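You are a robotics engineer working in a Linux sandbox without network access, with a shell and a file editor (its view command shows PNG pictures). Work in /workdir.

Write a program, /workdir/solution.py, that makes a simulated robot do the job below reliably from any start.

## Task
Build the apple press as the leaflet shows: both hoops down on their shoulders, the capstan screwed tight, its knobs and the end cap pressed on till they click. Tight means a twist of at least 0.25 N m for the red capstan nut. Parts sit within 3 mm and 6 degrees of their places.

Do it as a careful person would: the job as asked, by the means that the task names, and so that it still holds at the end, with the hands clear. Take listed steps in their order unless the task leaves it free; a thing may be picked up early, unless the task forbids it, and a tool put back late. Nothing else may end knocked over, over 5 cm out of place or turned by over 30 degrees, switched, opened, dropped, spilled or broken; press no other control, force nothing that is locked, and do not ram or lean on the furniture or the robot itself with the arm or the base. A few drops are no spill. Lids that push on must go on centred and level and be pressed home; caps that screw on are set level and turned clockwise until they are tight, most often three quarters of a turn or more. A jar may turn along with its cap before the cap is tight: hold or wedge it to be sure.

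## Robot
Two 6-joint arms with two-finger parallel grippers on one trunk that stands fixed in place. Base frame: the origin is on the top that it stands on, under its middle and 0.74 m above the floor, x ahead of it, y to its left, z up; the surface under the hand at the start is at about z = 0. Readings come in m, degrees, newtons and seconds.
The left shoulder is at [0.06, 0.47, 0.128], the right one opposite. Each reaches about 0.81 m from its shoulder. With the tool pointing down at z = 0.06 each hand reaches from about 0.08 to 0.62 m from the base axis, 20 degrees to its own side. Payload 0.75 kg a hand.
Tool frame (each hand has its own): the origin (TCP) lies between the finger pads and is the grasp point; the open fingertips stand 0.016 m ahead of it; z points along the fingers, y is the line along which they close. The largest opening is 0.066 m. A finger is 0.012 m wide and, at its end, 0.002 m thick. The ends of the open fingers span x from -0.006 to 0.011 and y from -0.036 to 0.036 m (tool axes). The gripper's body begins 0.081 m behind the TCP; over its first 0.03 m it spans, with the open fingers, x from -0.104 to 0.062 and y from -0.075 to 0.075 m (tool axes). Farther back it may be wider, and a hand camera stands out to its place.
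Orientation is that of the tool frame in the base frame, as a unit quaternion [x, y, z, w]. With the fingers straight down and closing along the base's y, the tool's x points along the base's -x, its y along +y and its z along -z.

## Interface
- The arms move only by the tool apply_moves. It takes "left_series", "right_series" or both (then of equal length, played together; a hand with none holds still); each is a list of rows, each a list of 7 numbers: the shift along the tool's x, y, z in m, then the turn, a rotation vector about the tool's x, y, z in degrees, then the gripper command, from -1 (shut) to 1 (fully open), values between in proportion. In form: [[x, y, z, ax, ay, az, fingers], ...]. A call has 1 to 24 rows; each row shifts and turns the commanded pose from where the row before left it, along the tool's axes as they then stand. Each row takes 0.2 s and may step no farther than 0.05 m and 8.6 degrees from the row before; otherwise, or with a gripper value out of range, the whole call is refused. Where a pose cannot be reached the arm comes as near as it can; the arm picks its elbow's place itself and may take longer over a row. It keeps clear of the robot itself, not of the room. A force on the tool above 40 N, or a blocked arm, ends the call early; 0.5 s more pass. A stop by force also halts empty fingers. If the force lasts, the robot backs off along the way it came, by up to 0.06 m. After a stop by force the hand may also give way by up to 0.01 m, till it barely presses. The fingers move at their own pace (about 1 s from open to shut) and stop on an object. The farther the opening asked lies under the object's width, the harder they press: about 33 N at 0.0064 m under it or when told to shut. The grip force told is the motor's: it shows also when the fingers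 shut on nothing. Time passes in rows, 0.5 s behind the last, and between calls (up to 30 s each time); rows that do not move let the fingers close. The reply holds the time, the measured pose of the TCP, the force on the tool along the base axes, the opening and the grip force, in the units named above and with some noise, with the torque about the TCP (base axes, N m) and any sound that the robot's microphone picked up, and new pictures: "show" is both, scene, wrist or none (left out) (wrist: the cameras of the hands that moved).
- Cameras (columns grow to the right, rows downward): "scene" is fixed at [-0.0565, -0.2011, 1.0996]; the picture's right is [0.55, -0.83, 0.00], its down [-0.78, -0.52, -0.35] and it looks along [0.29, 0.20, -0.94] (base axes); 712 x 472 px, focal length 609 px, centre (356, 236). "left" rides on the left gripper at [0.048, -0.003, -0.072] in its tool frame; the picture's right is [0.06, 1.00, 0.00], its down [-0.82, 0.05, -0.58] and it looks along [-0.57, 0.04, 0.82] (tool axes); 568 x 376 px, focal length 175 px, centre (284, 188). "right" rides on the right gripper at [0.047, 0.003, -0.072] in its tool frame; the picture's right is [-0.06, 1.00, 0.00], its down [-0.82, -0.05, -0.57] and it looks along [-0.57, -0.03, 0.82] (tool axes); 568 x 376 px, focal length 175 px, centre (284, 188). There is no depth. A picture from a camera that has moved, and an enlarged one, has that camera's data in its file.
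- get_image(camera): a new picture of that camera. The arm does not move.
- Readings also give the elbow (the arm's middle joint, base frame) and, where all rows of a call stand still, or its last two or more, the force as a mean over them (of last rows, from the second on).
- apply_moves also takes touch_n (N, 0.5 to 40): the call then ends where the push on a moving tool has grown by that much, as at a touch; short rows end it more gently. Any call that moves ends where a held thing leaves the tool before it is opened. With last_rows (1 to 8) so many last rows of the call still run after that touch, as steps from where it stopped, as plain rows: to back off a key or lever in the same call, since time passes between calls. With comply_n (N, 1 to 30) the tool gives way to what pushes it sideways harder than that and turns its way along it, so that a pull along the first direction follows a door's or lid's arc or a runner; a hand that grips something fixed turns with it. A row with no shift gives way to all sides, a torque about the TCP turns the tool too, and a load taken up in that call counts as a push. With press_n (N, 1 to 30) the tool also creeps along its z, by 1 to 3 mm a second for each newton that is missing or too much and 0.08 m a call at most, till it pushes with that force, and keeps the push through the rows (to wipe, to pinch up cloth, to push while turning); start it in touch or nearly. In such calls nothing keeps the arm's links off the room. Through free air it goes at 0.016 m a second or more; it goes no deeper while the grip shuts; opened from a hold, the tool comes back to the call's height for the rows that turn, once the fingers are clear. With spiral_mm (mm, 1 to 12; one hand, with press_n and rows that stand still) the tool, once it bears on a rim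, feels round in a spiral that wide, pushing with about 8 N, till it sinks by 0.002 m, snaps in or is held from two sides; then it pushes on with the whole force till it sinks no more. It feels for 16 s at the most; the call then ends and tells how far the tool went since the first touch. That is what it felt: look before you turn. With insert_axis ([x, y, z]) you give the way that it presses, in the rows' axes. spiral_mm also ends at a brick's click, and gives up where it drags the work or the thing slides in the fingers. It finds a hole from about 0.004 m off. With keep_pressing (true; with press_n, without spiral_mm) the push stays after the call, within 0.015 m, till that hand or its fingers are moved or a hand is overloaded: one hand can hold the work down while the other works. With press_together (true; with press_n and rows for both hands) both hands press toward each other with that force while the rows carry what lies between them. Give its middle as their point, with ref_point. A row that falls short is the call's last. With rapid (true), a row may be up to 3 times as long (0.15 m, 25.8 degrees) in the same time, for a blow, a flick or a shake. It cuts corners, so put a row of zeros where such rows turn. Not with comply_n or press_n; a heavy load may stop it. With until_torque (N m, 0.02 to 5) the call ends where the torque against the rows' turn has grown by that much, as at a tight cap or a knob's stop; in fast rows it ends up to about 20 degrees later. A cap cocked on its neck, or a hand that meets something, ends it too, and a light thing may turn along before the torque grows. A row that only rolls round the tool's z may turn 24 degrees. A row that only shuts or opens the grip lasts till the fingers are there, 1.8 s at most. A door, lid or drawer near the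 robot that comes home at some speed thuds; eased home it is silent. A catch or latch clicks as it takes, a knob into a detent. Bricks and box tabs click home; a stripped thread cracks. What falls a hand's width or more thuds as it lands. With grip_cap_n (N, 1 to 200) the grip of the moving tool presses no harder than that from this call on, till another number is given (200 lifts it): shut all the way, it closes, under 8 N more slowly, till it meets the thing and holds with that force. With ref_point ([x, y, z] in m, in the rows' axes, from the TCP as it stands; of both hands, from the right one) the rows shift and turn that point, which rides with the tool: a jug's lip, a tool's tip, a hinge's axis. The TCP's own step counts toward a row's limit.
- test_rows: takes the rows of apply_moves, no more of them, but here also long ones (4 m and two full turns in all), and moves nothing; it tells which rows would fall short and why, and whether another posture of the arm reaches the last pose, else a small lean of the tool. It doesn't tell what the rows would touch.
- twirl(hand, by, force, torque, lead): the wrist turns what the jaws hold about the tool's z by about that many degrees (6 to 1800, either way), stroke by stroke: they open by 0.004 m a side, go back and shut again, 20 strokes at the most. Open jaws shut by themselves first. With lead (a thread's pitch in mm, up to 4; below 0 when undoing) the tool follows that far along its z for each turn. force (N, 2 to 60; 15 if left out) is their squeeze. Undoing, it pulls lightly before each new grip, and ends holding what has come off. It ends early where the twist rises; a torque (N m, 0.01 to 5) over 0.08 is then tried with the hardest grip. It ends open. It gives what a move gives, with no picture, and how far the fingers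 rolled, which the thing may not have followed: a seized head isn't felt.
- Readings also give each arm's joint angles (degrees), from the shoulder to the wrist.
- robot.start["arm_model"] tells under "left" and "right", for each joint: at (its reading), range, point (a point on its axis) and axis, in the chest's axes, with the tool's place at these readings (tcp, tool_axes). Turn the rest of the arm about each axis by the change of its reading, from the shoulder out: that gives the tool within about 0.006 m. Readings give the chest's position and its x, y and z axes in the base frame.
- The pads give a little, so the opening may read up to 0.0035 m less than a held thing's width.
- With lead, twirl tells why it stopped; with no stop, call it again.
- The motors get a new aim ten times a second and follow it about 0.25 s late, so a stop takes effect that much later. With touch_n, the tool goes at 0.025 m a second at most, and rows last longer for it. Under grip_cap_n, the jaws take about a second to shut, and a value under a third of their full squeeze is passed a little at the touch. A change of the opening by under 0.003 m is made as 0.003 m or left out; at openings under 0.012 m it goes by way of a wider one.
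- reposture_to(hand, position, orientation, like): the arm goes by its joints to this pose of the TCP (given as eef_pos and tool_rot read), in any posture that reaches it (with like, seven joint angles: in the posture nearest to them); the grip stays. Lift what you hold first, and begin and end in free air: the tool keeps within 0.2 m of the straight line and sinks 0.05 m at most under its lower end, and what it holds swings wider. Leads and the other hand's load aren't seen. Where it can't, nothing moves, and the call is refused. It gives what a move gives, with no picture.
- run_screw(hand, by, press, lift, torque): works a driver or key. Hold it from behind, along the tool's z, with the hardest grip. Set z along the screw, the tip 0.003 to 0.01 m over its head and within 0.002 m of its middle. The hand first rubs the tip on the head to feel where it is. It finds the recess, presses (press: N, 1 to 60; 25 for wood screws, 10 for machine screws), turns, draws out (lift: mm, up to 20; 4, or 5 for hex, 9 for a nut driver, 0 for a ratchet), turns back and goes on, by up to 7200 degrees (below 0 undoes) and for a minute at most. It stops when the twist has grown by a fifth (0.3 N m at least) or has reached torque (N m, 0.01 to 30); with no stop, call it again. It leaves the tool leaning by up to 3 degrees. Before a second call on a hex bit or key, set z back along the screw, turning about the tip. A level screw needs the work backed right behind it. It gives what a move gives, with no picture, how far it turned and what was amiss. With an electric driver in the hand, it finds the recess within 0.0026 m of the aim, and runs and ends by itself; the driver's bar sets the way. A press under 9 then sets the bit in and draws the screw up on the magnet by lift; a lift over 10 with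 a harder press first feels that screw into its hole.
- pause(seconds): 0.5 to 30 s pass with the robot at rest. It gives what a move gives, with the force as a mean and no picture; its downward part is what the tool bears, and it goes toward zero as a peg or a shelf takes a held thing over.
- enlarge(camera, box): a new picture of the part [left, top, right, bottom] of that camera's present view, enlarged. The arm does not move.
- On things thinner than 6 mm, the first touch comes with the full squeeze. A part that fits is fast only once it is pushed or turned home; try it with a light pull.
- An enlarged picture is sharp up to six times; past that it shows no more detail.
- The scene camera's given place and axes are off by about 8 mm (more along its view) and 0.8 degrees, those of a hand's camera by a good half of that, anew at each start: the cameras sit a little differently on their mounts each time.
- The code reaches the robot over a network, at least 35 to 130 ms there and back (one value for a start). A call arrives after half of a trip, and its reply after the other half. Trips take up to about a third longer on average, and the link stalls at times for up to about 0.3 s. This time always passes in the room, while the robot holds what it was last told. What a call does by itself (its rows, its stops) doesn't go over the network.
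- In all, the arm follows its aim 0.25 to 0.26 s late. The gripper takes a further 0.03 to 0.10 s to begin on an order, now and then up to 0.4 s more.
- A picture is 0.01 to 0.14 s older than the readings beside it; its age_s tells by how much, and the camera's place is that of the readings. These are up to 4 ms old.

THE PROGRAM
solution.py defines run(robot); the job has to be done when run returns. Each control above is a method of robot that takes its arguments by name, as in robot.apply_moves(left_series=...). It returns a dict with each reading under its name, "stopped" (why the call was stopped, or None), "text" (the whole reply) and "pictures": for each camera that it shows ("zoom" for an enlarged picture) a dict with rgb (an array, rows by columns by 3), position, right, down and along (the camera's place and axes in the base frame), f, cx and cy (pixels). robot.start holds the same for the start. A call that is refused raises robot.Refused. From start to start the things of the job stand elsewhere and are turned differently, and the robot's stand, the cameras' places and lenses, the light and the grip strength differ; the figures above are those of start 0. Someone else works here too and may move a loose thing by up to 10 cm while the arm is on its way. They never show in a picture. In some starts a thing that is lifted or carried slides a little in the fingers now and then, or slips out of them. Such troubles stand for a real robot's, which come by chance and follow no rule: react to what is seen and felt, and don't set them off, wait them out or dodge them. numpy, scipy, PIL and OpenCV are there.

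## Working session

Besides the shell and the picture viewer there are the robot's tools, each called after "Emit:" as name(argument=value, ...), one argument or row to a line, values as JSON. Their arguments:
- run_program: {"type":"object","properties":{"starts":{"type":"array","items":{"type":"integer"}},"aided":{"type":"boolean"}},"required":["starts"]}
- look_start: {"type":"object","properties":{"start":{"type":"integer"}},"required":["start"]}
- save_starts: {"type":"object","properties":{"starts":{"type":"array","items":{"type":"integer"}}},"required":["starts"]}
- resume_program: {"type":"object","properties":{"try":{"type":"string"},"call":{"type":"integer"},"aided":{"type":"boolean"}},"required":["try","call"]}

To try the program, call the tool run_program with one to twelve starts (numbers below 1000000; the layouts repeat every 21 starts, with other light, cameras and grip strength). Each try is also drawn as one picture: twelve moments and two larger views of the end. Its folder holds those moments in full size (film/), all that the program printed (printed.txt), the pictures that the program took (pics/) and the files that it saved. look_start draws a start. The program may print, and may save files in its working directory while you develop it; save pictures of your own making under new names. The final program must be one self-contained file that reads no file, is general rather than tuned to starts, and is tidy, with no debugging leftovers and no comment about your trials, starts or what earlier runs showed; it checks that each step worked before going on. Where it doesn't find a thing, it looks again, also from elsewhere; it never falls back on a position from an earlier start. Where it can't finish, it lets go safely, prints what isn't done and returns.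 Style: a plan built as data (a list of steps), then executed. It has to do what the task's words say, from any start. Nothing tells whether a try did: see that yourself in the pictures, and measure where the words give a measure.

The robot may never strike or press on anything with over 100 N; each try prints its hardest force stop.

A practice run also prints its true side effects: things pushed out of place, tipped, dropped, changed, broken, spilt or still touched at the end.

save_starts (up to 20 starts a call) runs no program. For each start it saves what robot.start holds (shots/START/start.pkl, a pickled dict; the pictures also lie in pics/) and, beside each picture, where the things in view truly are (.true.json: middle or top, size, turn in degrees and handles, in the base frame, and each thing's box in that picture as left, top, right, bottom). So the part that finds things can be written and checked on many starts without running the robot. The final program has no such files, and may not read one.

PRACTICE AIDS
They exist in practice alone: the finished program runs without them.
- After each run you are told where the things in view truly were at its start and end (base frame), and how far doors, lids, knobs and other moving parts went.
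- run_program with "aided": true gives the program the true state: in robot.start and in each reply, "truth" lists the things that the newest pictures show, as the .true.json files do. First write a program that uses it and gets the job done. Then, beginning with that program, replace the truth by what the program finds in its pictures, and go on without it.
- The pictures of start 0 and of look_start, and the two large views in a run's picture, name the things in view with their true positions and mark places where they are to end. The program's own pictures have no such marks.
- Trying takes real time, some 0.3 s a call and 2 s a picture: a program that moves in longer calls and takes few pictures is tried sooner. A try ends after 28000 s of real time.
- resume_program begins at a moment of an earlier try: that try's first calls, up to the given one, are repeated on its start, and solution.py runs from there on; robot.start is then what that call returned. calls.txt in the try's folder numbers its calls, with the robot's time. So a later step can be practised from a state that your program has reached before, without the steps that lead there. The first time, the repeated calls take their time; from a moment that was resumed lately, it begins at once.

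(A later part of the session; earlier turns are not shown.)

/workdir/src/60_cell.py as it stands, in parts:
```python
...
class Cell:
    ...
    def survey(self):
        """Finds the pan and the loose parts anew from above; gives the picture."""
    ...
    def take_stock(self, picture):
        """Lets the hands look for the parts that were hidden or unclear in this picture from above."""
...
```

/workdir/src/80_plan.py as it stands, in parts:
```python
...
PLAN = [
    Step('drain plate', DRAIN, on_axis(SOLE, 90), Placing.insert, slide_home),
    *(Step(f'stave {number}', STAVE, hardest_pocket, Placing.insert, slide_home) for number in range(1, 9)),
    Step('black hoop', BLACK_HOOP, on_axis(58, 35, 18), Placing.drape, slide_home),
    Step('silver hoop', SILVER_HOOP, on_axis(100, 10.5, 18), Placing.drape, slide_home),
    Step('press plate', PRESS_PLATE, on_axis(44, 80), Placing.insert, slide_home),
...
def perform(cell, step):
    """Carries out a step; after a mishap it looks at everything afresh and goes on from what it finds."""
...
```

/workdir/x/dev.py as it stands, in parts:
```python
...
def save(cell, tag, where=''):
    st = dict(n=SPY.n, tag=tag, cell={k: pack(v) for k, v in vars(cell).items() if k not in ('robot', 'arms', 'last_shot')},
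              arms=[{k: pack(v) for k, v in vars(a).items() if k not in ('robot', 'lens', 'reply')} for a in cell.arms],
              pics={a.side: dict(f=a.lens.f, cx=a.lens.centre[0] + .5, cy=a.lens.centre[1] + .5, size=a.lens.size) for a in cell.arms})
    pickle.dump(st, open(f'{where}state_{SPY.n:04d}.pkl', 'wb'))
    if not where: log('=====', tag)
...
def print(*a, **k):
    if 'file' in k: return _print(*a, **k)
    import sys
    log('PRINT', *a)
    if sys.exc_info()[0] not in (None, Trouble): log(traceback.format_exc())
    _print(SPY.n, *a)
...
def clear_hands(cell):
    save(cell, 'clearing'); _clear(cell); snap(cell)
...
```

```bash
cd /workdir; cat src/70_hands.py src/72_push.py
```

```text
# ---------------------------------------------------------------- taking and putting down

DOWN = -Z
STAVES_TOP = SOLE * MM + STAVE.height


def creep(arm, pose, **options):
    """Goes slowly to a pose unless it meets something hard; gives the distance that is left."""
    arm.move(pose, 0.005, touch_n=20, **options)
    return np.linalg.norm(arm.miss(pose))


def settle(arm, pose, tolerance=0.0012, point=PAD, tries=4):
    """Goes to a pose in free air, and again as long as the arm comes to rest too far from it."""
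    for _ in range(tries):
        if np.linalg.norm(arm.miss(pose, point)) > tolerance and arm.move(pose):
            raise Trouble('the hand met something')


def close_on(arm, thing, grasp):
    """Takes the open fingers from where they look at a thing to its grasp, and shuts them."""
    pose = thing.pose @ grasp.pose
    settle(arm, pose @ shift(z=-0.6 * HOVER), 0.0025, tries=2)
    for _ in range(3):
        if not 0.0018 < creep(arm, pose) < 0.007:
            break
    if arm.miss(pose) @ pose[:3, 2] > 0.004 or np.linalg.norm(arm.miss(pose)) > 0.006:
        raise Trouble(f'the fingers did not get round the {thing.kind.name}')
    arm.grip(0)
    if not -0.005 < arm.opening - grasp.width < 0.003:
        arm.grip(grasp.width + APPROACH)
        raise Trouble(f'the fingers missed the {thing.kind.name}')


def draw_back(arm, way=None):
    """Draws the hand back along its fingers or else this way; it leans towards the shoulder if the arm is short."""
    tool = arm.tool()
    way, axis = -tool[:3, 2] if way is None else way, unit(np.cross(Z, arm.shoulder - tool[:3, 3]))
    poses = np.array([shift(*back * way) @ about(carry(tool, PAD), turn(lean * DEG * axis)) @ tool
                      for back in (HOVER, 0.6 * HOVER) for lean in (0, 3, 6, 10, 15, 20)])
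    joints = arm.joints_for(poses)
    allowed = arm.allows(joints, -3 * DEG)
    if allowed.any():
        arm.move(poses[np.argmax(allowed * (1 + (joints[:, 2] > 31 * DEG)))], 0.009)


def let_go(arm, wider=RELEASE):
    arm.grip(arm.opening + wider + 0.001)
    arm.load = None
    draw_back(arm)


def take(cell, arm, thing, grasp):
    """Grasps a loose thing and lifts it; tells whether it was still where the grasp was planned for."""
    planned = thing.pose
    arm.fingers = min(grasp.width + APPROACH, WIDEST)
    cell.travel(arm, planned @ grasp.pose @ shift(z=-HOVER))
    for _ in range(2):
        cell.review(cell.shoot(arm), 0.3)
        if thing not in cell.loose or np.linalg.norm(thing.pose[:3, 3] - planned[:3, 3]) > 0.02:
            return False
        if cell.sight(arm, cell.shoot(arm, thing.points, 12), thing) > DOUBTFUL:
            break
    else:
        cell.loose.remove(thing)
        return False
    if thing.kind.turns == 24 and thing.upright:
        thing.pose = frame(planned[:3, :3], thing.pose[:3, 3])
    close_on(arm, thing, grasp)
    held = inv(arm.tool()) @ thing.pose
    held[1, 3] -= (held @ grasp.pose)[1, 3]
    cell.loose.remove(thing)
    arm.load = Thing(thing.kind, held)
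    if arm.move(shift(z=LIFT) @ arm.tool(), 0.007):
        raise Trouble(f'the {thing.kind.name} did not come up')
    return True


def held(arm):
    """The grasp as it turned out."""
    return Grasp(inv(arm.load.pose), arm.opening + 0.001)


def plan_pick(cell, kind, seat):
    """The journey to the seat and its first grasp; standing parts come first, and a tight squeeze last."""
    if not any(thing.kind is kind for thing in cell.loose):
        cell.take_stock(cell.survey())
    parts = [thing for thing in cell.loose if thing.kind is kind]
    standing = [thing for thing in parts if thing.upright]
    for some, brush in ((standing, 0), (parts * (parts != standing), 0), (parts, 0.003), (parts, 0.007)):
        if some:
            journey = Journey(Ways(cell.things(), brush), cell.arms, some, seat)
            pick = journey.first_pick()
            if pick.cost < np.inf:
                return journey, pick
    raise Trouble(f'no {kind.name} was found that a hand can bring')


def fetch(cell, kind, seat):
    """Takes whichever part of this kind has the easiest way to the seat, anew if need be; gives the arm that holds it."""
    stops = 0
    for _ in range(8):
        journey, pick = plan_pick(cell, kind, seat)
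        (arm, grasp), pick.thing.pose = pick.hold, pick.pose
        if take(cell, arm, pick.thing, grasp):
            cell.gauge(arm, cell.shoot(arm, load_points(arm), 12), (1.5, 4))
            journey.ways = Ways(cell.things())
            cost = journey.ways.put(arm, seat, kind, held(arm)).cost + grasp.penalty - RELAY * stops
            stop = journey.stop(arm, held(arm), cell.bench) if cost > RELAY + journey.direct.min() else Choice()
            if cost < stop.cost + RELAY:
                return arm
            if stop.seat is None:
                raise Trouble(f'the {kind.name} lies badly in the hand')
            Placing(cell, arm, stop.seat).set_down()
            stops += 1
        else:
            arm.failures.append(arm.tool())
    raise Trouble(f'no hand got a good hold on the {kind.name}')


def put_aside(cell, arm):
    """Stands the held part on the roomiest spot of the bench that the hand can bring it to."""
    ways, kind = Ways(cell.things()), arm.load.kind
    stops, costs = bench_stops(cell.things(), kind)

    def finish(index):
        seat = Seat(cell.bench, stops[index] @ kind.twins, 0, clear=0.02)
        return Choice(costs[index] + ways.put(arm, seat, kind, held(arm)).cost, seat=seat)

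    choice = cheapest(costs + bench_strains(arm, kind, held(arm), stops), finish)
    if choice.seat is None:
        raise Trouble(f'there is no place to put the {kind.name} down')
    Placing(cell, arm, choice.seat).set_down()


def load_points(arm):
    return carry(arm.tool() @ arm.load.pose, arm.load.kind.mesh.points)


class Placing:
    """Takes the part that a hand holds to its seat."""

    def __init__(self, cell, arm, seat):
        self.cell, self.arm, self.seat, self.kind = cell, arm, seat, arm.load.kind
        self.choice = Ways(cell.things()).put(arm, seat, self.kind, held(arm))
        if self.choice.pose is None:
            raise Trouble(f'the {self.kind.name} lies badly in the hand')
        self.foot = self.kind.mesh.middle * [1, 1, 0]

    @property
    def place(self):
        return self.seat.base.pose @ self.choice.pose

    @property
    def point(self):
        """The middle of the part's foot in the tool's frame."""
        return carry(self.arm.load.pose, self.foot)

    def tool_at(self, height, x=0.0, y=0.0):
        return self.place @ shift(x, y, height) @ inv(self.arm.load.pose)

    def offset(self):
        """Where the part's foot is, seen from its place."""
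        return carry(inv(self.place) @ self.arm.tool(), self.point) - self.foot

    def look(self, slack, grip_slacks):
        """Measures the held part and the base that it goes on in one picture."""
        cell, arm, base = self.cell, self.arm, self.seat.base
        picture = cell.shoot(arm, np.vstack([load_points(arm), base.points]), 4)
        if cell.gauge(arm, picture, grip_slacks) < DOUBTFUL / 2:
            raise Trouble(f'the {self.kind.name} does not show in the hand')
        if cell.sight(arm, picture, base, slack) < DOUBTFUL:
            raise Trouble(f'the {base.kind.name} does not show where it was')

    def line_up(self, height, tolerance, x=0.0, y=0.0):
        """Brings the foot to this height over its place."""
        arm, goal = self.arm, self.tool_at(height, x, y)
        for attempt in range(5):
            off = arm.miss(goal, self.point)
            if attempt == 0 or abs(off[2]) > 0.0012 + tolerance or np.hypot(*off[:2]) > 0.004:
                if arm.move(goal, 0.008):
                    raise Trouble(f'the {self.kind.name} met something on its way')
            elif np.hypot(*off[:2]) > tolerance:
                arm.inch(self.point, off)

    def present(self):
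        """Brings the part by way of its door to just above the seat's mouth."""
        x, y, z = self.choice.door
        self.cell.travel(self.arm, self.tool_at(self.seat.entry + z, x, y))
        self.look(0.006, (0.5, 2))
        if any(self.choice.door):
            self.line_up(self.seat.entry + z, 0.004, x, y)
        self.line_up(self.seat.entry, 0.002)

    def feel_in(self, aside):
        """Sets the part lightly on the mouth, this far aside, feels round and presses a little; tells whether it is in."""
        arm, mouth = self.arm, self.seat.mouth
        self.line_up(mouth + 0.0035, 0.0006, aside.real, aside.imag)
        touch = self.tool_at(mouth - 0.0025, aside.real, aside.imag)
        arm.move(shift(*arm.miss(touch, self.point) * [0.3, 0.3, 1]) @ arm.tool(), 0.003, free=False)
        shares = np.linspace(0, 1, 22)[1:]
        spiral = aside + np.r_[0.003 * np.minimum(1.3 * shares, 8 * (1 - shares)) * np.exp(17j * shares), 0, 0]
        depths = np.r_[0.002 + 0.0035 * shares, 0.0075, 0.0095]
        arm.follow(arm.joints_for(np.array([self.tool_at(mouth - d, s.real, s.imag) for d, s in zip(depths, spiral)])), free=False)
        return self.offset()[2] < mouth - 0.0058

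    def insert(self):
        """Puts the part in, and lowers it as far as the hand has room."""
        for attempt, aside in enumerate([0j, 0j, *(0.0025 * np.exp(2.5j * np.arange(5)))]):
            if attempt % 4 == 0:
                self.present()
            self.look(0.003, (0.1, 1.5))
            if self.feel_in(aside):
                break
            self.arm.move(shift(z=self.seat.entry - self.offset()[2]) @ self.arm.tool(), 0.005)
        else:
            raise Trouble(f'the {self.kind.name} did not go in')
        if self.offset()[2] > self.choice.drop + 0.003:
            creep(self.arm, self.tool_at(self.choice.drop + 0.001), free=False)

    def drape(self):
        """Lowers a hoop round the staves, step by step, till it has passed the last ledge above its shoulders."""
        self.present()
        for height, tolerance in ((STAVES_TOP + 0.007 - self.place[2, 3], 0.0015), (self.seat.drop + 0.012, 0.0008)):
            self.look(0.003, (0.3, 1.5))
            self.line_up(height, tolerance)
        self.look(0.003, (0.3, 1.5))
        self.arm.move(self.tool_at(self.seat.drop), 0.002, free=False)

    def set_down(self):
        """Stands the part on the bench."""
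        cell, arm = self.cell, self.arm
        cell.travel(arm, shift(z=self.seat.entry) @ self.tool_at(0))
        cell.gauge(arm, cell.shoot(arm, load_points(arm), 12))
        settle(arm, shift(z=0.008) @ self.tool_at(0), 0.002, tries=2)
        creep(arm, shift(z=-0.003) @ self.tool_at(0), free=False)
        off = carry(arm.tool() @ arm.load.pose, self.foot) - carry(self.place, self.foot)
        let_go(arm)
        cell.loose.append(Thing(self.kind, shift(*off[:2]) @ self.place))


# ---------------------------------------------------------------- pushing home

TIP = np.array([3.3, 0, 14.7]) * MM     # the fingers' ends in the tool's frame
SPINS = [turn(angle * DEG * Z) for angle in range(-84, 96, 12) if angle]
SHOWN = 0.41        # the least rating of a part that is in the press


def station(cell, options, costs, opening, but=None):
    """Takes the hand that is best for it to just behind one of the options, which are pairs of an arm and a pose."""
    space = Space([thing for thing in cell.things() if thing is not but])

    def finish(index):
        arm, pose = options[index]
        poses = backed(pose, np.linspace(0.002, HOVER, 5))
        gap = space.gaps(arm, arm.joints_for(poses), opening).min()
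        room = 0.3 * cramp(gap, -0.002) + 4 * (gap < 0.001)
        return Choice(costs[index] + room + 0.3 * strain(arm, poses[-1]) + 0.6 * arm.parked, hold=options[index])

    choice = cheapest(costs, finish)
    if choice.hold is None:
        raise Trouble('no hand can get at the press')
    arm, pose = choice.hold
    arm.fingers = opening
    cell.travel(arm, pose @ shift(z=-HOVER))
    return arm, pose


def push(cell, part, spot, opening, most):
    """Pushes down on a spot of a built part with the fingers' ends, harder and harder till it clicks or gives way."""
    options, costs = [], []
    for arm, spin, lean in itertools.product(cell.arms, np.arange(0, 360, 30) * DEG, np.arange(-40, 41, 10) * DEG):
        corner = TIP + np.clip(lean / (20 * DEG), -1, 1) * 0.004 * X
        options.append((arm, shift(*carry(part.pose, spot)) @ turn(spin * Z) @ turn((np.pi - lean) * Y) @ shift(*-corner)))
        costs.append(strain(arm, backed(options[-1][1], (0, HOVER))).max() + 4 * lean ** 2)
    arm, pose = station(cell, options, costs, opening, part)
    pose = shift(*-carry(part.pose, spot)) @ pose
    seen = cell.examine(arm, part)
    pose = shift(*carry((seen if seen.rating > DOUBTFUL else part).pose, spot)) @ pose
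    settle(arm, shift(z=0.006) @ pose, 0.001)
    clicks = arm.clicks
    creep(arm, shift(z=-0.003) @ pose, free=False)
    for force in np.arange(min(8, most), most + 1, 3):
        if arm.clicks == clicks and np.linalg.norm(arm.force) < 33 and np.linalg.norm(arm.miss(pose)) < 0.009:
            arm.lean(TIP, force * DOWN)
    arm.lean(TIP, 0 * DOWN, rows=2)
    draw_back(arm)


def see(cell, part):
    """A part of the press as a hand's camera shows it; from above too, if it is unclear or out of place from where the hand is."""
    if part.kind is CAPSTAN:
        guesses = SPINS
    else:
        guesses = [shift(z=height) for height in np.arange(0.007, SPINDLE_TOP * MM - part.pose[2, 3] + 0.005, 0.007)[:3 if part.kind is STAVE else None]]
    if part.kind in (BLACK_HOOP, SILVER_HOOP):
        guesses += [turn(yaw * Z) @ about(0.06 * X, turn(tilt * Y)) @ turn(-yaw * Z) for yaw in np.arange(6) * 60 * DEG for tilt in (0.12, 0.26)]
    near = [arm for arm in cell.arms if np.linalg.norm(arm.tool()[:3, 3] - part.middle) < 0.18]
    seen = cell.examine(near[0], part, guesses) if near else Thing(part.kind, part.pose, 0)
    arm = cell.look_at(part.middle) if seen.rating < SURE or hangs(part, seen) else None
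    return max(seen, cell.examine(arm, part, guesses), key=lambda option: option.rating) if arm else seen


def hangs(part, seen):
    """Whether a part is seen above its place or askew; a knob or the cap stands a little higher till it has clicked."""
    return seen.middle[2] - part.middle[2] > (0.008 if part.kind in (KNOB, CAP) else 0.0045) or seen.pose[2, 2] < np.cos(7 * DEG)


def slide_home(cell, part):
    """Checks that a part has gone down to its place, and helps it down if it hangs."""
    for _ in range(4):
        seen = see(cell, part)
        if seen.rating < SHOWN:
            cell.built.remove(part)
            raise Trouble(f'the {part.kind.name} does not show in its place')
        if not hangs(part, seen):
            return
        top = part.kind.mesh.points[part.kind.mesh.points[:, 2] > part.kind.height - 0.5 * MM]
        if part.kind in (BLACK_HOOP, SILVER_HOOP):
            spot, opening = top[carry(seen.pose, top)[:, 2].argmax()], 0.002
        else:
            spot, opening = top.mean(0), 2 * np.linalg.norm(top - top.mean(0), axis=1).mean() if part.kind.turns == 24 else 0.006
        home, part.pose = inv(cell.pan.pose) @ part.pose, seen.pose
        try:
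            push(cell, part, spot, opening, 11)
        finally:
            part.pose = cell.pan.pose @ home
    raise Trouble(f'the {part.kind.name} hangs above its place')


def click_home(cell, part):
    """Presses a knob or the cap on till it clicks, or till it has borne three full pushes in its place."""
    fastened = sum(thing.kind in (KNOB, CAP) for thing in cell.built)
    for _ in range(3):
        slide_home(cell, part)
        push(cell, part, part.kind.height * Z, 0.006, 32)
        if sum(arm.clicks for arm in cell.arms) >= fastened:
            return
    slide_home(cell, part)
    print(f'No click was heard from the {part.kind.name}.')
```

```bash
cd /workdir; cat src/75_screw.py src/80_plan.py x/dev.py build.py ed.py
```

```text
# ---------------------------------------------------------------- the capstan

STROKE = np.arange(0, 331, 7.5) * DEG
PITCH, HUB, NUT_TIGHT = 0.00175, 0.031, 0.137
HUB_GRASPS = grasps((0, 0, 13), HUB / MM, (0, 180, -20, 20, 160, 200), np.arange(-40, 41, 10) * DEG)


def round_spindle(cell, tool, angle, sink=0.0):
    """The tool's pose after a clockwise turn with the nut."""
    return about(cell.pan.pose[:3, 3], flat(0, 0, -angle, -sink - PITCH * angle / (2 * np.pi))) @ tool


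def span(cell, arm, tool):
    """How far an arm can turn the nut from this pose."""
    poses = np.array([round_spindle(cell, tool, angle) for angle in STROKE])
    joints = arm.joints_for(poses)
    easy = (strain(arm, poses) < 4) & (joints[:, 2] > 33 * DEG) & (joints[:, 4] < 115 * DEG)
    return STROKE[max(np.append(easy, False).argmin() - 1, 0)]


def measure_nut(cell, nut, seen):
    """Takes over how the nut is turned and, in part, how high it stands."""
    if seen.rating < SHOWN:
        raise Trouble('the capstan does not show on the spindle')
    height = max(nut.pose[2, 3] + 0.35 * (seen.pose[2, 3] - nut.pose[2, 3]), NUT_TIGHT)
    nut.pose = cell.pan.pose @ flat(0, 0, yaw_of(inv(cell.pan.pose) @ seen.pose), height)


def grip_hub(cell, nut):
    """Takes the nut's hub with the hand that gets the longest stroke; at the end, close behind the nut's arms."""
    holds = list(itertools.product(cell.arms, HUB_GRASPS))
    for _ in range(4):
        planned, late = nut.pose, nut.pose[2, 3] < NUT_TIGHT + 0.001
        options = [(arm, planned @ grasp.pose) for arm, grasp in holds]
        costs = [6 + 0.7 * grasp.penalty - span(cell, arm, planned @ grasp.pose) + late * grasp.pose[0, 1] * -grasp.pose[1, 1] for arm, grasp in holds]
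        arm, pose = station(cell, options, costs, HUB + APPROACH)
        seen = cell.examine(arm, nut, SPINS)
        clear = seen.rating > SURE - 0.03
        measure_nut(cell, nut, seen if clear else see(cell, nut))
        turned = wrap(yaw_of(nut.pose @ inv(planned)), np.pi)
        if abs(turned) < 10 * DEG and np.linalg.norm(arm.miss(pose)) < 1.3 * HOVER:
            close_on(arm, nut, Grasp(inv(nut.pose) @ shift(*(nut.pose - planned)[:3, 3]) @ pose, HUB))
            return arm
    raise Trouble('no hand got a good hold on the capstan')


def wind(cell, arm, nut):
    """Turns the gripped nut as far as the arm goes, gently where it is nearly down; tells whether it is tight."""
    start = arm.tool()
    whole = span(cell, arm, start)
    free = np.clip((nut.pose[2, 3] - NUT_TIGHT - 0.0012) / PITCH * 2 * np.pi, 0, whole)
    angles = np.r_[np.arange(0, free, 7.5 * DEG), np.arange(free, whole + 1e-6, 3.5 * DEG)][1:]
    poses = [round_spindle(cell, start, angle, min(0.003, 0.008 * angle)) for angle in angles]
    tight = bool(poses and arm.follow(arm.joints_for(np.array(poses)), free=False, until_torque=0.35)) and tighten(cell, arm)
    nut.pose = round_spindle(cell, nut.pose, (0.1 - yaw_of(arm.tool() @ inv(start))) % (2 * np.pi) - 0.1)
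    return tight


def tighten(cell, arm):
    """Turns on in small steps till the twist stays well over what is asked; tells whether it got there.

    Where the nut sticks, the hand eases off and tries again, since the whole press would turn under more twist.
    """
    start, angle, twists = arm.tool(), 0.0, [0.0]
    while min(twists[-6:]) < 0.58 and sum(twist > 1.25 for twist in twists) < 5:
        angle += (1.5 if twists[-1] < 1.25 else -3) * DEG
        joints = arm.joints_for(round_spindle(cell, start, angle, 0.002))
        if len(twists) > 100 or not arm.allows(joints) or joints[2] < 28 * DEG or arm.follow([joints] * 3, free=False):
            return False
        twists.append(arm.torque[2])
    return True


def screw_down(cell, nut):
    """Screws the nut down stroke by stroke, and tightens it."""
    seen = see(cell, nut)
    if seen.rating < SHOWN:
        cell.built.remove(nut)
    measure_nut(cell, nut, seen)
    for _ in range(45):
        arm = grip_hub(cell, nut)
        tight = wind(cell, arm, nut)
        let_go(arm, APPROACH)
        if tight:
            measure_nut(cell, nut, see(cell, nut))
            if nut.pose[2, 3] < NUT_TIGHT + 0.004:
                return
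    raise Trouble('the capstan did not get tight on the washer')


# ---------------------------------------------------------------- the job

POCKETS = np.array([turn(k * 45 * DEG * Z) @ shift(BASKET * MM, 0, SOLE * MM) for k in range(8)])
PINS = [shift(0.0521 * side, 0, 0.0159) for side in (1, -1)]


def pocket(pan, pose):
    return Seat(pan, pose[None], (RIM - SOLE) * MM, 0.008, doors=((0, 0, 0), (0.035, 0, 0.005), (0, 0, 0.085)))


def hardest_pocket(cell, kind):
    """The empty pocket that would be hardest to get at once all the others are filled."""
    staves = [Thing(STAVE, cell.pan.pose @ pose) for pose in POCKETS]
    filled = [thing for thing in cell.built if thing.kind is STAVE]
    ways, costs = Ways([thing for thing in cell.things() if thing not in filled] + staves), {}
    waiting = [thing.middle for thing in cell.loose if thing.kind is STAVE] or [cell.pan.middle]
    far = {arm: np.mean(np.linalg.norm(waiting - arm.shoulder, axis=1) > 0.6) for arm in cell.arms}
    for k, stave in enumerate(staves):
        if all(np.linalg.norm(stave.middle - thing.middle) > 0.02 for thing in filled):
            costs[k] = np.inf
            for arm, grasp in sorted(itertools.product(cell.arms, STAVE.grasps), key=lambda pair: pair[1].penalty):
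                extra = grasp.penalty + RELAY * far[arm]
                costs[k] = min(costs[k], extra + ways.put(arm, pocket(cell.pan, POCKETS[k]), STAVE, grasp, costs[k] - extra, stave).cost)
    return pocket(cell.pan, POCKETS[max(costs, key=costs.get)])


def on_axis(height, drop=0, clear=10):
    """A seat round the spindle, in mm: how high it is, how far the part may slide to it, and the room to line it up."""
    def seat(cell, kind):
        staves = tuple(thing for thing in cell.built if thing.kind is STAVE and kind in (BLACK_HOOP, SILVER_HOOP))
        poses = np.array([flat(0, 0, yaw, height * MM) for yaw in np.arange(0, 360, 15) * DEG])
        return Seat(cell.pan, poses, (SPINDLE_TOP - height) * MM, drop * MM, clear * MM, yielding=staves)
    return seat


def free_pin(cell, kind):
    nut = next(thing for thing in cell.built if thing.kind is CAPSTAN)
    knobs = [thing.pose[:3, 3] for thing in cell.built if thing.kind is KNOB]
    pins = [pin for pin in PINS if all(np.linalg.norm((nut.pose @ pin)[:3, 3] - knob) > 0.03 for knob in knobs)]
    return Seat(nut, np.concatenate([pin @ kind.twins for pin in pins]), 0.0161)


@dataclass
class Step:
    title: str
    kind: Kind
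    seat: Callable          # picks the seat for the part
    put: Callable           # brings the held part into it
    finish: Callable        # gets the part home, and checks that it is


PLAN = [
    Step('drain plate', DRAIN, on_axis(SOLE, 90), Placing.insert, slide_home),
    *(Step(f'stave {number}', STAVE, hardest_pocket, Placing.insert, slide_home) for number in range(1, 9)),
    Step('black hoop', BLACK_HOOP, on_axis(58, 35, 18), Placing.drape, slide_home),
    Step('silver hoop', SILVER_HOOP, on_axis(100, 10.5, 18), Placing.drape, slide_home),
    Step('press plate', PRESS_PLATE, on_axis(44, 80), Placing.insert, slide_home),
    Step('lower block', BLOCK, on_axis(72, 60), Placing.insert, slide_home),
    Step('upper block', BLOCK, on_axis(100, 30), Placing.insert, slide_home),
    Step('washer', WASHER, on_axis(128, 30), Placing.insert, slide_home),
    Step('capstan', CAPSTAN, on_axis(147, 10), Placing.insert, screw_down),
    Step('first knob', KNOB, free_pin, Placing.insert, click_home),
    Step('second knob', KNOB, free_pin, Placing.insert, click_home),
    Step('end cap', CAP, on_axis(160), Placing.insert, click_home),
]
FAULTS = (Trouble, ValueError, cv2.error)       # a picture or a fit that makes no sense raises one of the last two


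def clear_hands(cell):
    """Gets both hands out of whatever they are in, and empty to their places at the sides."""
    for arm in sorted(cell.arms, key=lambda arm: bool(arm.load)):
        if not arm.parked:
            arm.anchor()
            if not arm.load and arm.fingers == 0:
                arm.grip(arm.opening + RELEASE)
            for _ in range(4):
                if Space(cell.things()).room(arm, arm.joints[None], arm.opening, arm.load)[0][0] < 0.012:
                    draw_back(arm, Z if arm.load else None)
        if arm.load:
            put_aside(cell, arm)
        cell.park(arm)


def perform(cell, step):
    """Carries out a step; after a mishap it looks at everything afresh and goes on from what it finds."""
    part = None
    for arm in cell.arms:
        arm.failures = []
    for attempt in range(7):
        try:
            if attempt:
                clear_hands(cell)
                picture = cell.survey()
                if part and part not in cell.built and step.kind in cell.missing(0) and see(cell, part).rating > SURE:
                    cell.built.append(part)
                cell.take_stock(picture)
            if part not in cell.built:
                seat = step.seat(cell, step.kind)
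                placing = Placing(cell, fetch(cell, step.kind, seat), seat)
                part = Thing(step.kind, placing.place)
                step.put(placing)
                part.pose = placing.place
                cell.built.append(part)
                let_go(placing.arm)
            step.finish(cell, part)
            return
        except (*FAULTS, cell.robot.Refused) as fault:
            print(f'{step.title}: {fault}')
            for arm in cell.arms:
                arm.failures.append(arm.tool())
    raise Trouble(f'gave up at the {step.title}')


def run(robot):
    cell, steps = Cell(robot), list(PLAN)
    try:
        cell.begin()
        while steps:
            perform(cell, steps[0])
            steps.pop(0)
    except (*FAULTS, robot.Refused) as fault:
        print(fault)
    for _ in range(3):
        with contextlib.suppress(*FAULTS, robot.Refused):
            clear_hands(cell)
    print('Not done: ' + ', '.join(step.title for step in steps) + '.' if steps else 'The press is built.')


# ======================= development harness (not part of the final program)
import os, pickle, time, traceback, base64
np.set_printoptions(precision=2, suppress=True, linewidth=220)
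KINDS = {k.name: k for k in LOOSE + [PAN, LEAFLET, RACK, STAND]}
STATE = None
class Spy:
    def __init__(s, robot, calls=0):
        s.r, s.start, s.Refused, s.n, s.t = robot, robot.start, robot.Refused, calls, robot.start['time']
        global SPY; SPY = s; os.makedirs('dbg', exist_ok=True)
    def __getattr__(s, name):
        def call(**k):
            r = getattr(s.r, name)(**k); s.n += 1; s.t = r.get('time', s.t); s.last = r
            if name not in ('enlarge', 'get_image'):
                hs = [h for h in ('left', 'right') if h + '_series' in k] or [k.get('hand', 'left')]; h = hs[0]
                o = {a: (np.round(b, 3).tolist() if isinstance(b, (list, float)) else b) for a, b in k.items() if 'series' not in a and name != 'reposture_to'}
                extra = [l for l in r['text'].split('\n') if not l.startswith(('left_', 'right_', 'time', 'chest', 'left joints', 'right joints'))]
                log(f"  {name[:5]} {'+'.join(x[0] for x in hs)} n={len(k.get(h + '_series', []))} {o or ''} p={np.array(r[h + '_eef_pos']) * 1000} F={np.array(r.get(h + '_mean force', r[h + '_ft_force']))} T={np.array(r[h + '_ft_torque'])} o={r[h + '_opening'] * 1000:.1f} {' '.join(extra)[:300]}")
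            return r
        return call
def log(*a):
    with open('log.txt', 'a') as f: print(f'{SPY.n} {SPY.t:.0f}s', *a, file=f)
def overlay(name, pic, items, note=''):
    k = min(1, 1100 / pic.size[0]); im = cv2.resize(pic.rgb, None, fx=k, fy=k, interpolation=cv2.INTER_AREA)
    for mesh, pose, bl in items:
        o = Outline(pic, mesh, pose, bl, 3, most=400); m = o.match(np.zeros(len(o.pixels)), 1.2)[2]
        for p, v in zip(o.pixels, m):
            u, w = np.round((p + .5) * k - .5).astype(int); im[w, u] = (0, 255, 0) if v > .3 else (0, 120, 255)
    cv2.putText(im, f'{SPY.n} {name} {note}', (4, 14), 0, .5, (255, 255, 0), 1, 16)
    cv2.imwrite(f'dbg/{SPY.n:04d}_{name}.jpg', im[..., ::-1], [1, 93])
def fmt(pose): s = six_of(pose); return f'{s[:3] / MM}{s[3:] / DEG}'
_sight, _gauge, _review = Cell.sight, Cell.gauge, Cell.review
def sight_(s, arm, pic, thing, *a, **k):
    t0, p0 = arm.tool(), thing.pose; r = _sight(s, arm, pic, thing, *a, **k)
    log(f'sight {thing.kind.name} {r:.2f} tool moved {(arm.tool() - t0)[:3, 3] / MM} {rotvec(arm.tool() @ inv(t0)) / DEG} thing {(thing.pose - p0)[:2, 3] / MM} {wrap(yaw_of(thing.pose) - yaw_of(p0)) / DEG:.1f}')
    items = [(thing.kind.mesh, inv(pic.pose) @ thing.pose, pic.covers + s.blockers(pic, thing.middle, thing))]
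    if arm.load: items.append((*pic.covers[1], pic.covers[:1]))
    overlay('sight', pic, items, f'{r:.2f}'); return r
def gauge_(s, arm, pic, *a, **k):
    p0 = arm.load.pose; r = _gauge(s, arm, pic, *a, **k)
    log(f'gauge {arm.load.kind.name} {r:.2f} {fmt(shift(*-PAD) @ arm.load.pose @ inv(p0) @ shift(*PAD))}')
    overlay('gauge', pic, [(*pic.covers[1], pic.covers[:1])], f'{r:.2f}'); return r
def review_(s, pic, *a, **k):
    was = {t: t.pose for t in s.loose}; _review(s, pic, *a, **k)
    log('review: lost', [(t.kind.name, (t.middle * 1000).round().tolist()) for t in was if t not in s.loose], 'new', [(t.kind.name, round(float(t.rating), 2), (t.middle * 1000).round().tolist()) for t in s.loose if t not in was],
        'moved', np.array([np.linalg.norm((t.pose - was[t])[:3, 3]) / MM for t in was if t.pose is not was[t]]).round(), 'missing', [k.name for k in s.missing()])
    overlay('review', pic, [(t.kind.mesh, inv(pic.pose) @ t.pose, pic.covers) for t in s.things() if t.kind is not STAND and pic.inside(pic.project(t.middle)) and carry(inv(pic.pose), t.middle)[2] > .06])
Cell.sight, Cell.gauge, Cell.review = sight_, gauge_, review_
_examine = Cell.examine
def examine_(s, arm, thing, *a, **k):
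    r = _examine(s, arm, thing, *a, **k)
    log(f'examine {thing.kind.name} {r.rating:.2f} moved {fmt(inv(thing.pose) @ r.pose)} at {fmt(inv(s.pan.pose) @ r.pose)}')
    pic = s.last_shot; overlay('examine', pic, [(thing.kind.mesh, inv(pic.pose) @ r.pose, pic.covers + s.blockers(pic, thing.middle, thing))], f'{r.rating:.2f}'); return r
_shoot = Cell.shoot
def shoot_(s, arm, *a, **k):
    s.last_shot = _shoot(s, arm, *a, **k); os.makedirs('rec', exist_ok=True); save(s, arm.side, 'rec/'); return s.last_shot
Cell.examine, Cell.shoot = examine_, shoot_
_send = Arm.send
def send_(s, *a, **k):
    r = _send(s, *a, **k)
    if True:
        P = s.nominal(s.joints + 1e-5 * np.eye(7, 6)); J = np.array([np.r_[(p - P[6])[:3, 3], rotvec(p @ inv(P[6]))] for p in P[:6]]) / 1e-5
        with open('kp.txt', 'a') as f: print(SPY.n, int(s.side == 'right') + 2 * s.adrift, *s.joints, *(s.aim - s.joints), *(J @ np.r_[s.force, s.torque]), file=f)
    return r
Arm.send = send_
_follow = Arm.follow
def follow_(s, path, *a, **k):
    r = _follow(s, path, *a, **k); log(f'    miss {(s.tool(path[-1]) - s.tool())[:3, 3] / MM} q {(path[-1] - s.joints) / DEG} at {(s.joints / DEG).round()}'); return r
Arm.follow = follow_
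def pack(v):
    if isinstance(v, Lag): return {'lag': dict(vars(v))}
    if isinstance(v, Thing): return ('thing', v.kind.name, v.pose, v.rating)
    return [pack(u) for u in v] if isinstance(v, list) else v
def unpack(v):
    if isinstance(v, dict) and 'lag' in v: l = Lag(); vars(l).update(v['lag']); return l
    if isinstance(v, tuple) and len(v) == 4 and isinstance(v[0], str) and v[0] == 'thing': return Thing(KINDS[v[1]], v[2], v[3])
    return [unpack(u) for u in v] if isinstance(v, list) else v
def save(cell, tag, where=''):
    st = dict(n=SPY.n, tag=tag, cell={k: pack(v) for k, v in vars(cell).items() if k not in ('robot', 'arms', 'last_shot')},
              arms=[{k: pack(v) for k, v in vars(a).items() if k not in ('robot', 'lens', 'reply')} for a in cell.arms],
              pics={a.side: dict(f=a.lens.f, cx=a.lens.centre[0] + .5, cy=a.lens.centre[1] + .5, size=a.lens.size) for a in cell.arms})
    pickle.dump(st, open(f'{where}state_{SPY.n:04d}.pkl', 'wb'))
    if not where: log('=====', tag)
def restore(robot, st):
    cell = Cell.__new__(Cell); cell.robot = robot; vars(cell).update({k: unpack(v) for k, v in st['cell'].items()}); cell.arms = []; cell.bench = cell.fixed[0]
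    for d in st['arms']:
        a = Arm.__new__(Arm); a.failures = []; vars(a).update({k: unpack(v) for k, v in d.items()}); a.robot = robot; p = st['pics'][a.side]
        a.lens = Picture(dict(p, rgb=np.zeros((*p['size'][::-1], 3), np.uint8), right=X, down=Y, along=Z, position=0 * X)); cell.arms.append(a)
    return cell
def opening(robot):
    """The cell, fresh or restored."""
    if STATE:
        st = pickle.loads(base64.b64decode(STATE)); cell = restore(Spy(robot, st['n']), st)
        for a in cell.arms: a.read(robot.start); vars(a).setdefault('sighted', None)
        return cell
    cell = Cell(Spy(robot)); cell.begin(); log('errors', *[f'{a.errors[:6] / DEG} {a.errors[6:9] / MM} {a.errors[12:15] / MM} {a.errors[15:] / DEG} lag {(a.lag.sizes.T / DEG).round(2).tolist()}' for a in cell.arms])
    save(cell, 'begun'); return cell
def snap(cell, name='snap', size=0.13, z=0.08):
    pic = Picture(cell.robot.get_image(camera='scene')['pictures']['scene']); pic.pose = pic.told @ cell.askew
    c = pic.project(cell.pan.pose[:3, 3] + z * Z); h = np.array([1.5, 1]) * size * pic.f / 1.05
    r = cell.robot.enlarge(camera='scene', box=np.clip(np.r_[c - h, c + h], 0, np.r_[pic.size, pic.size]).tolist())
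    cv2.imwrite(f'dbg/{SPY.n:04d}_{name}.jpg', r['pictures']['zoom']['rgb'][..., ::-1], [1, 93])
    if 'truth' in r: log('truth', [(t['name'][:9], np.round(carry(inv(cell.pan.pose), t['centre']) * 1000).tolist(), t['tilt']) for t in r['truth'] if np.linalg.norm((t['centre'] - cell.pan.pose[:3, 3])[:2]) < .1 and ('stave' not in t['name'] or abs(t['centre'][2] - .075) > .001) and 'pan' not in t['name']])
_print = print
def print(*a, **k):
    if 'file' in k: return _print(*a, **k)
    import sys
    log('PRINT', *a)
    if sys.exc_info()[0] not in (None, Trouble): log(traceback.format_exc())
    _print(SPY.n, *a)
for _n in ('line_up', 'feel_in', 'insert', 'drape'):
    def _w(f, n):
        def g(s, *a, **k):
            r = f(s, *a, **k); log(n, r, s.offset() / MM, 'tilt', rotvec(inv(s.place) @ s.arm.tool() @ s.arm.load.pose) / DEG, 'drop', s.choice.drop, s.choice.door); return r
        return g
    setattr(Placing, _n, _w(getattr(Placing, _n), _n))
for _s in PLAN: _s.put = getattr(Placing, _s.put.__name__)
_take = take
def take(cell, arm, thing, grasp):
    log('TAKE', arm.side, thing.kind.name, fmt(thing.pose), 'tool z', (thing.pose @ grasp.pose)[:3, 2], 'w', grasp.width); return _take(cell, arm, thing, grasp)
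_clear = clear_hands
def clear_hands(cell):
    save(cell, 'clearing'); _clear(cell); snap(cell)
def experiment(cell):
    try:
        for step in PLAN[len(cell.built):]:
            perform(cell, step); save(cell, step.title + ' done')
        print('BUILT')
    finally:
        clear_hands(cell)
def run(robot):
    try:
        experiment(opening(robot))
    except Exception as e:
        log(traceback.format_exc()); print('EXC', repr(e)[:200])
    log('cpu', time.process_time())
import sys,glob,base64
# python3 build.py [NN] [extra.py ...] [state.pkl] : src modules (+ extras) -> solution.py
A=sys.argv[1:]; upto=[a for a in A if a.isdigit()]
mods=[f for f in sorted(glob.glob('/workdir/src/[0-9]*.py')) if not upto or int(f.split('/')[-1][:2])<=int(upto[0])]
s=''.join(open(f).read() for f in mods+[a for a in A if a.endswith('.py')])
for a in A:
    if a.endswith('.pkl'): s+='\nSTATE=%r\n'%base64.b64encode(open(a,'rb').read())
open('/workdir/solution.py','w').write(s); compile(s,'solution.py','exec')
def sub(f,a,b):
    f='/workdir/src/'+f if '/' not in f else f
    s=open(f).read(); assert s.count(a)==1,(f,a,s.count(a)); open(f,'w').write(s.replace(a,b))

def cut(f,a,b,new):
    f='/workdir/src/'+f if '/' not in f else f
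    s=open(f).read(); assert s.count(a)==1,(f,a,s.count(a)); i=s.index(a); j=s.index(b,i+1) if b else len(s); open(f,'w').write(s[:i]+new+s[j:])
```

```bash
cd /workdir; ls runs/033_start5/state_*; grep -n "PRINT\|=====" runs/033_start5/log.txt | tail -30; cat > x/e41.py <<'E'

def experiment(cell):
    try:
        clear_hands(cell)
        cell.take_stock(cell.survey())
        for step in PLAN[len(cell.built):]:
            perform(cell, step); save(cell, step.title + ' done')
        print('BUILT')
    finally:
        clear_hands(cell)
E
python3 build.py x/dev.py x/e41.py runs/033_start5/state_0614.pkl
```

```text
runs/033_start5/state_0103.pkl
runs/033_start5/state_0115.pkl
runs/033_start5/state_0177.pkl
runs/033_start5/state_0205.pkl
runs/033_start5/state_0235.pkl
runs/033_start5/state_0256.pkl
runs/033_start5/state_0284.pkl
runs/033_start5/state_0308.pkl
runs/033_start5/state_0335.pkl
runs/033_start5/state_0359.pkl
runs/033_start5/state_0370.pkl
runs/033_start5/state_0442.pkl
runs/033_start5/state_0474.pkl
runs/033_start5/state_0505.pkl
runs/033_start5/state_0528.pkl
runs/033_start5/state_0550.pkl
runs/033_start5/state_0574.pkl
runs/033_start5/state_0603.pkl
runs/033_start5/state_0614.pkl
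runs/033_start5/state_0959.pkl
runs/033_start5/state_1303.pkl
runs/033_start5/state_1647.pkl
runs/033_start5/state_1991.pkl
runs/033_start5/state_2078.pkl
runs/033_start5/state_2123.pkl
276:235 339s ===== stave 2 done
318:256 375s ===== stave 3 done
372:284 426s ===== stave 4 done
420:308 466s ===== stave 5 done
472:335 524s ===== stave 6 done
520:359 564s ===== stave 7 done
537:370 585s PRINT stave 8: the stave slipped out of the fingers
538:370 585s ===== clearing
631:442 691s ===== stave 8 done
690:474 743s ===== black hoop done
749:505 792s ===== silver hoop done
794:528 837s ===== press plate done
836:550 882s ===== lower block done
883:574 926s ===== upper block done
936:603 977s ===== washer done
953:614 994s PRINT capstan: the capstan slipped out of the fingers
954:614 994s ===== clearing
1254:959 1406s PRINT capstan: no hand got a good hold on the capstan
1255:959 1406s ===== clearing
1554:1303 1815s PRINT capstan: no hand got a good hold on the capstan
1555:1303 1815s ===== clearing
1854:1647 2224s PRINT capstan: no hand got a good hold on the capstan
1855:1647 2224s ===== clearing
2154:1991 2671s PRINT capstan: no hand got a good hold on the capstan
2155:1991 2671s ===== clearing
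2230:2078 2798s PRINT capstan: no capstan was found that a hand can bring
2231:2078 2798s ===== clearing
2269:2123 2868s PRINT capstan: no capstan was found that a hand can bring
2270:2123 2868s ===== clearing
2287:2128 2886s PRINT EXC Trouble('gave up at the capstan')
```

Emit:
resume_program(
  try="033_start5",
  call=614,
)

```text
start 5: the program ran to its end; ended at 1631 s after 335 calls; force stops 0; side effects: none; picture: runs/035_start5/film.png
truly, at the start (base frame, m): red press pan middle [0.351, 0.061, 0.086], turned -91.0 degrees; oak stave middle [0.458, 0.472, 0.049], turned 52.0 degrees; oak stave middle [0.219, 0.27, 0.057], turned -90.0 degrees; oak stave middle [0.133, 0.265, 0.049], turned -114.0 degrees; oak stave middle [0.268, 0.495, 0.049], turned -50.0 degrees; oak stave middle [0.415, 0.219, 0.049], turned -7.0 degrees; oak stave middle [0.36, 0.201, 0.049], turned -160.0 degrees; oak stave middle [0.349, 0.485, 0.049], turned 44.0 degrees; steel drain plate middle [0.136, -0.069, 0.009], turned -33.0 degrees; black hoop middle [0.226, -0.354, 0.009], turned -92.0 degrees; silver hoop middle [0.428, 0.347, 0.007], turned -92.0 degrees; wooden press plate middle [0.27, -0.166, 0.014], turned 86.0 degrees; round beech block middle [0.033, 0.305, 0.014], turned 45.0 degrees; round beech block middle [0.495, 0.161, 0.014], turned -94.0 degrees; brass thrust washer middle [0.478, -0.119, 0.005], turned -126.0 degrees; red capstan nut middle [0.501, -0.22, 0.016], turned -109.0 degrees
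truly, at the end (base frame, m): red press pan middle [0.351, 0.061, 0.086], turned -91.0 degrees; oak stave middle [0.4, 0.021, 0.075], turned -136.0 degrees; oak stave middle [0.36, 0.006, 0.075], turned 180.0 degrees; oak stave middle [0.362, 0.117, 0.075], turned -1.0 degrees; oak stave middle [0.401, 0.1, 0.075], turned -46.0 degrees; oak stave middle [0.306, 0.062, 0.075], turned 89.0 degrees; oak stave middle [0.417, 0.06, 0.075], turned -91.0 degrees; oak stave middle [0.323, 0.101, 0.075], turned 44.0 degrees; oak stave middle [0.322, 0.023, 0.075], turned 134.0 degrees; steel drain plate middle [0.361, 0.061, 0.035], turned 37.0 degrees; black hoop middle [0.362, 0.062, 0.067], turned -15.0 degrees; silver hoop middle [0.36, 0.062, 0.107], turned -159.0 degrees; wooden press plate middle [0.362, 0.061, 0.058], turned 114.0 degrees; round beech block middle [0.361, 0.061, 0.114], turned 58.0 degrees; round beech block middle [0.362, 0.061, 0.086], turned -149.0 degrees; brass thrust washer middle [0.361, 0.061, 0.132], turned -83.0 degrees
878 end cap: the pan does not show where it was
944 BUILT
```

```bash
cd /workdir; grep -n "PRINT\|=====\|TAKE\|examine\|review\|heard" runs/035_start5/log.txt | cut -c1-260 | tail -70
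```

```text
1:614 994s ===== clearing
7:637 1002s review: lost [] new [('capstan', 0.68, [479.0, -148.0, 16.0])] moved [0. 2. 0.] missing []
8:637 1002s TAKE right capstan [ 488.76 -160.69   15.59][  36.72 -105.03 -105.03] tool z [ 0.2   0.16 -0.97] w 0.0087
12:640 1014s review: lost [] new [] moved [2.] missing []
52:661 1048s examine capstan 0.64 moved [0.29 1.18 0.96][-1.    0.1  28.57] at [  0.88  -0.84 147.96][ -0.46   1.01 -91.43]
60:666 1061s examine capstan 0.57 moved [ 0.78  0.56 -0.4 ][-0.96  0.1   0.01] at [  0.54  -0.79 146.94][ -0.67   0.85 -91.42]
77:677 1093s examine capstan 0.60 moved [1.17 0.48 0.71][ 0.19 -0.93 -0.78] at [  1.08  -0.65 146.34][ -0.25  -0.95 -54.31]
96:689 1124s examine capstan 0.59 moved [ 0.84  0.23 -0.11][0.78 0.53 0.29] at [  0.87  -0.02 144.2 ][  0.85   0.42 -16.21]
115:701 1154s examine capstan 0.59 moved [-1.05 -0.55  0.11][-0.36  0.39 -1.08] at [  1.07  -0.52 143.33][ -0.62  -0.18 125.3 ]
134:713 1184s examine capstan 0.57 moved [-0.41 -0.31  0.01][-0.7  -0.64  0.26] at [  0.48   0.18 141.7 ][  0.76  -1.13 163.54]
157:727 1219s examine capstan 0.58 moved [1.   0.55 0.15][ 0.46 -0.34 -0.6 ] at [  1.04  -0.48 140.79][  0.26  -0.53 -54.2 ]
176:739 1250s examine capstan 0.60 moved [0.54 0.21 0.28][0.62 0.88 0.43] at [  0.58   0.04 139.41][  0.74   0.78 -15.98]
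195:751 1281s examine capstan 0.57 moved [-1.1  -0.43  0.18][-0.34  0.47 -0.84] at [  1.04  -0.55 138.37][ -0.71  -0.14 129.63]
229:771 1322s examine capstan 0.64 moved [-0.31  0.89 -0.16][-1.04  0.29 16.78] at [  0.73  -0.59 136.73][  -0.01    1.35 -131.5 ]
230:771 1322s ===== capstan done
231:771 1322s TAKE right knob [312.1  -76.25  10.35][-118.02   11.19  124.81] tool z [ 0.59 -0.11 -0.8 ] w 0.0206
240:778 1349s review: lost [] new [] moved [2.] missing []
276:797 1380s examine knob 0.64 moved [ 0.1 -1.   1.8][ 0.01  1.04 -0.79] at [-34.38 -39.56 154.7 ][-0.29  1.01 32.14]
281:800 1385s examine knob 0.51 moved [ 1.17 -1.03  1.47][0.31 0.57 0.58] at [-33.46 -39.01 154.37][ 0.14  0.65 33.52]
294:808 1397s   apply r n=6  p=[325.6  22.  210.2] F=[ 2.21  2.95 15.71] T=[-0.11 -0.04  0.02] o=5.3 heard: snap
298:810 1401s ===== first knob done
299:810 1401s TAKE left knob [143.36  89.73  10.35][ 21.18 -84.92  22.4 ] tool z [ 0.26  0.14 -0.96] w 0.0206
307:816 1418s review: lost [] new [] moved [2.] missing []
351:839 1455s examine knob 0.59 moved [-0.71  0.31  2.06][-0.5  -1.78  0.23] at [ 36.13  38.97 154.96][ 0.27 -1.88 48.13]
357:843 1463s examine knob 0.57 moved [-1.84  0.11  2.17][ 0.21 -0.38 -0.28] at [ 35.53  37.99 155.07][ 0.36 -0.27 47.62]
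369:850 1474s   apply l n=6  p=[394.3  89.3 203.5] F=[-1.82  2.46 12.05] T=[ 0.    0.02 -0.02] o=6.5 heard: snap
373:852 1477s ===== second knob done
374:852 1477s TAKE right end cap [494.21 -19.48   0.  ][ 0.    0.   30.39] tool z [ 0.43  0.25 -0.87] w 0.021
382:858 1494s review: lost [] new [] moved [2.] missing []
422:878 1527s PRINT end cap: the pan does not show where it was
423:878 1527s ===== clearing
442:909 1556s review: lost [] new [] moved [1.] missing []
443:909 1556s TAKE left end cap [210.44 121.08   0.  ][  0.     0.   -77.05] tool z [ 0. -0. -1.] w 0.021
447:912 1568s review: lost [] new [] moved [2.] missing []
484:931 1601s examine end cap 0.74 moved [ 0.94 -0.13  1.79][0.27 0.6  0.01] at [  0.94  -0.13 161.79][0.27 0.6  0.01]
489:934 1606s examine end cap 0.66 moved [ 0.8  -1.31  2.87][ 0.95 -0.08  0.91] at [  0.8   -1.31 162.87][ 0.95 -0.08  0.91]
501:942 1620s   apply l n=6  p=[360.4  48.8 196.7] F=[-1.36  1.89 19.81] T=[0.14 0.09 0.04] o=5.4 heard: snap
505:944 1624s ===== end cap done
506:944 1624s PRINT BUILT
507:944 1624s ===== clearing
```

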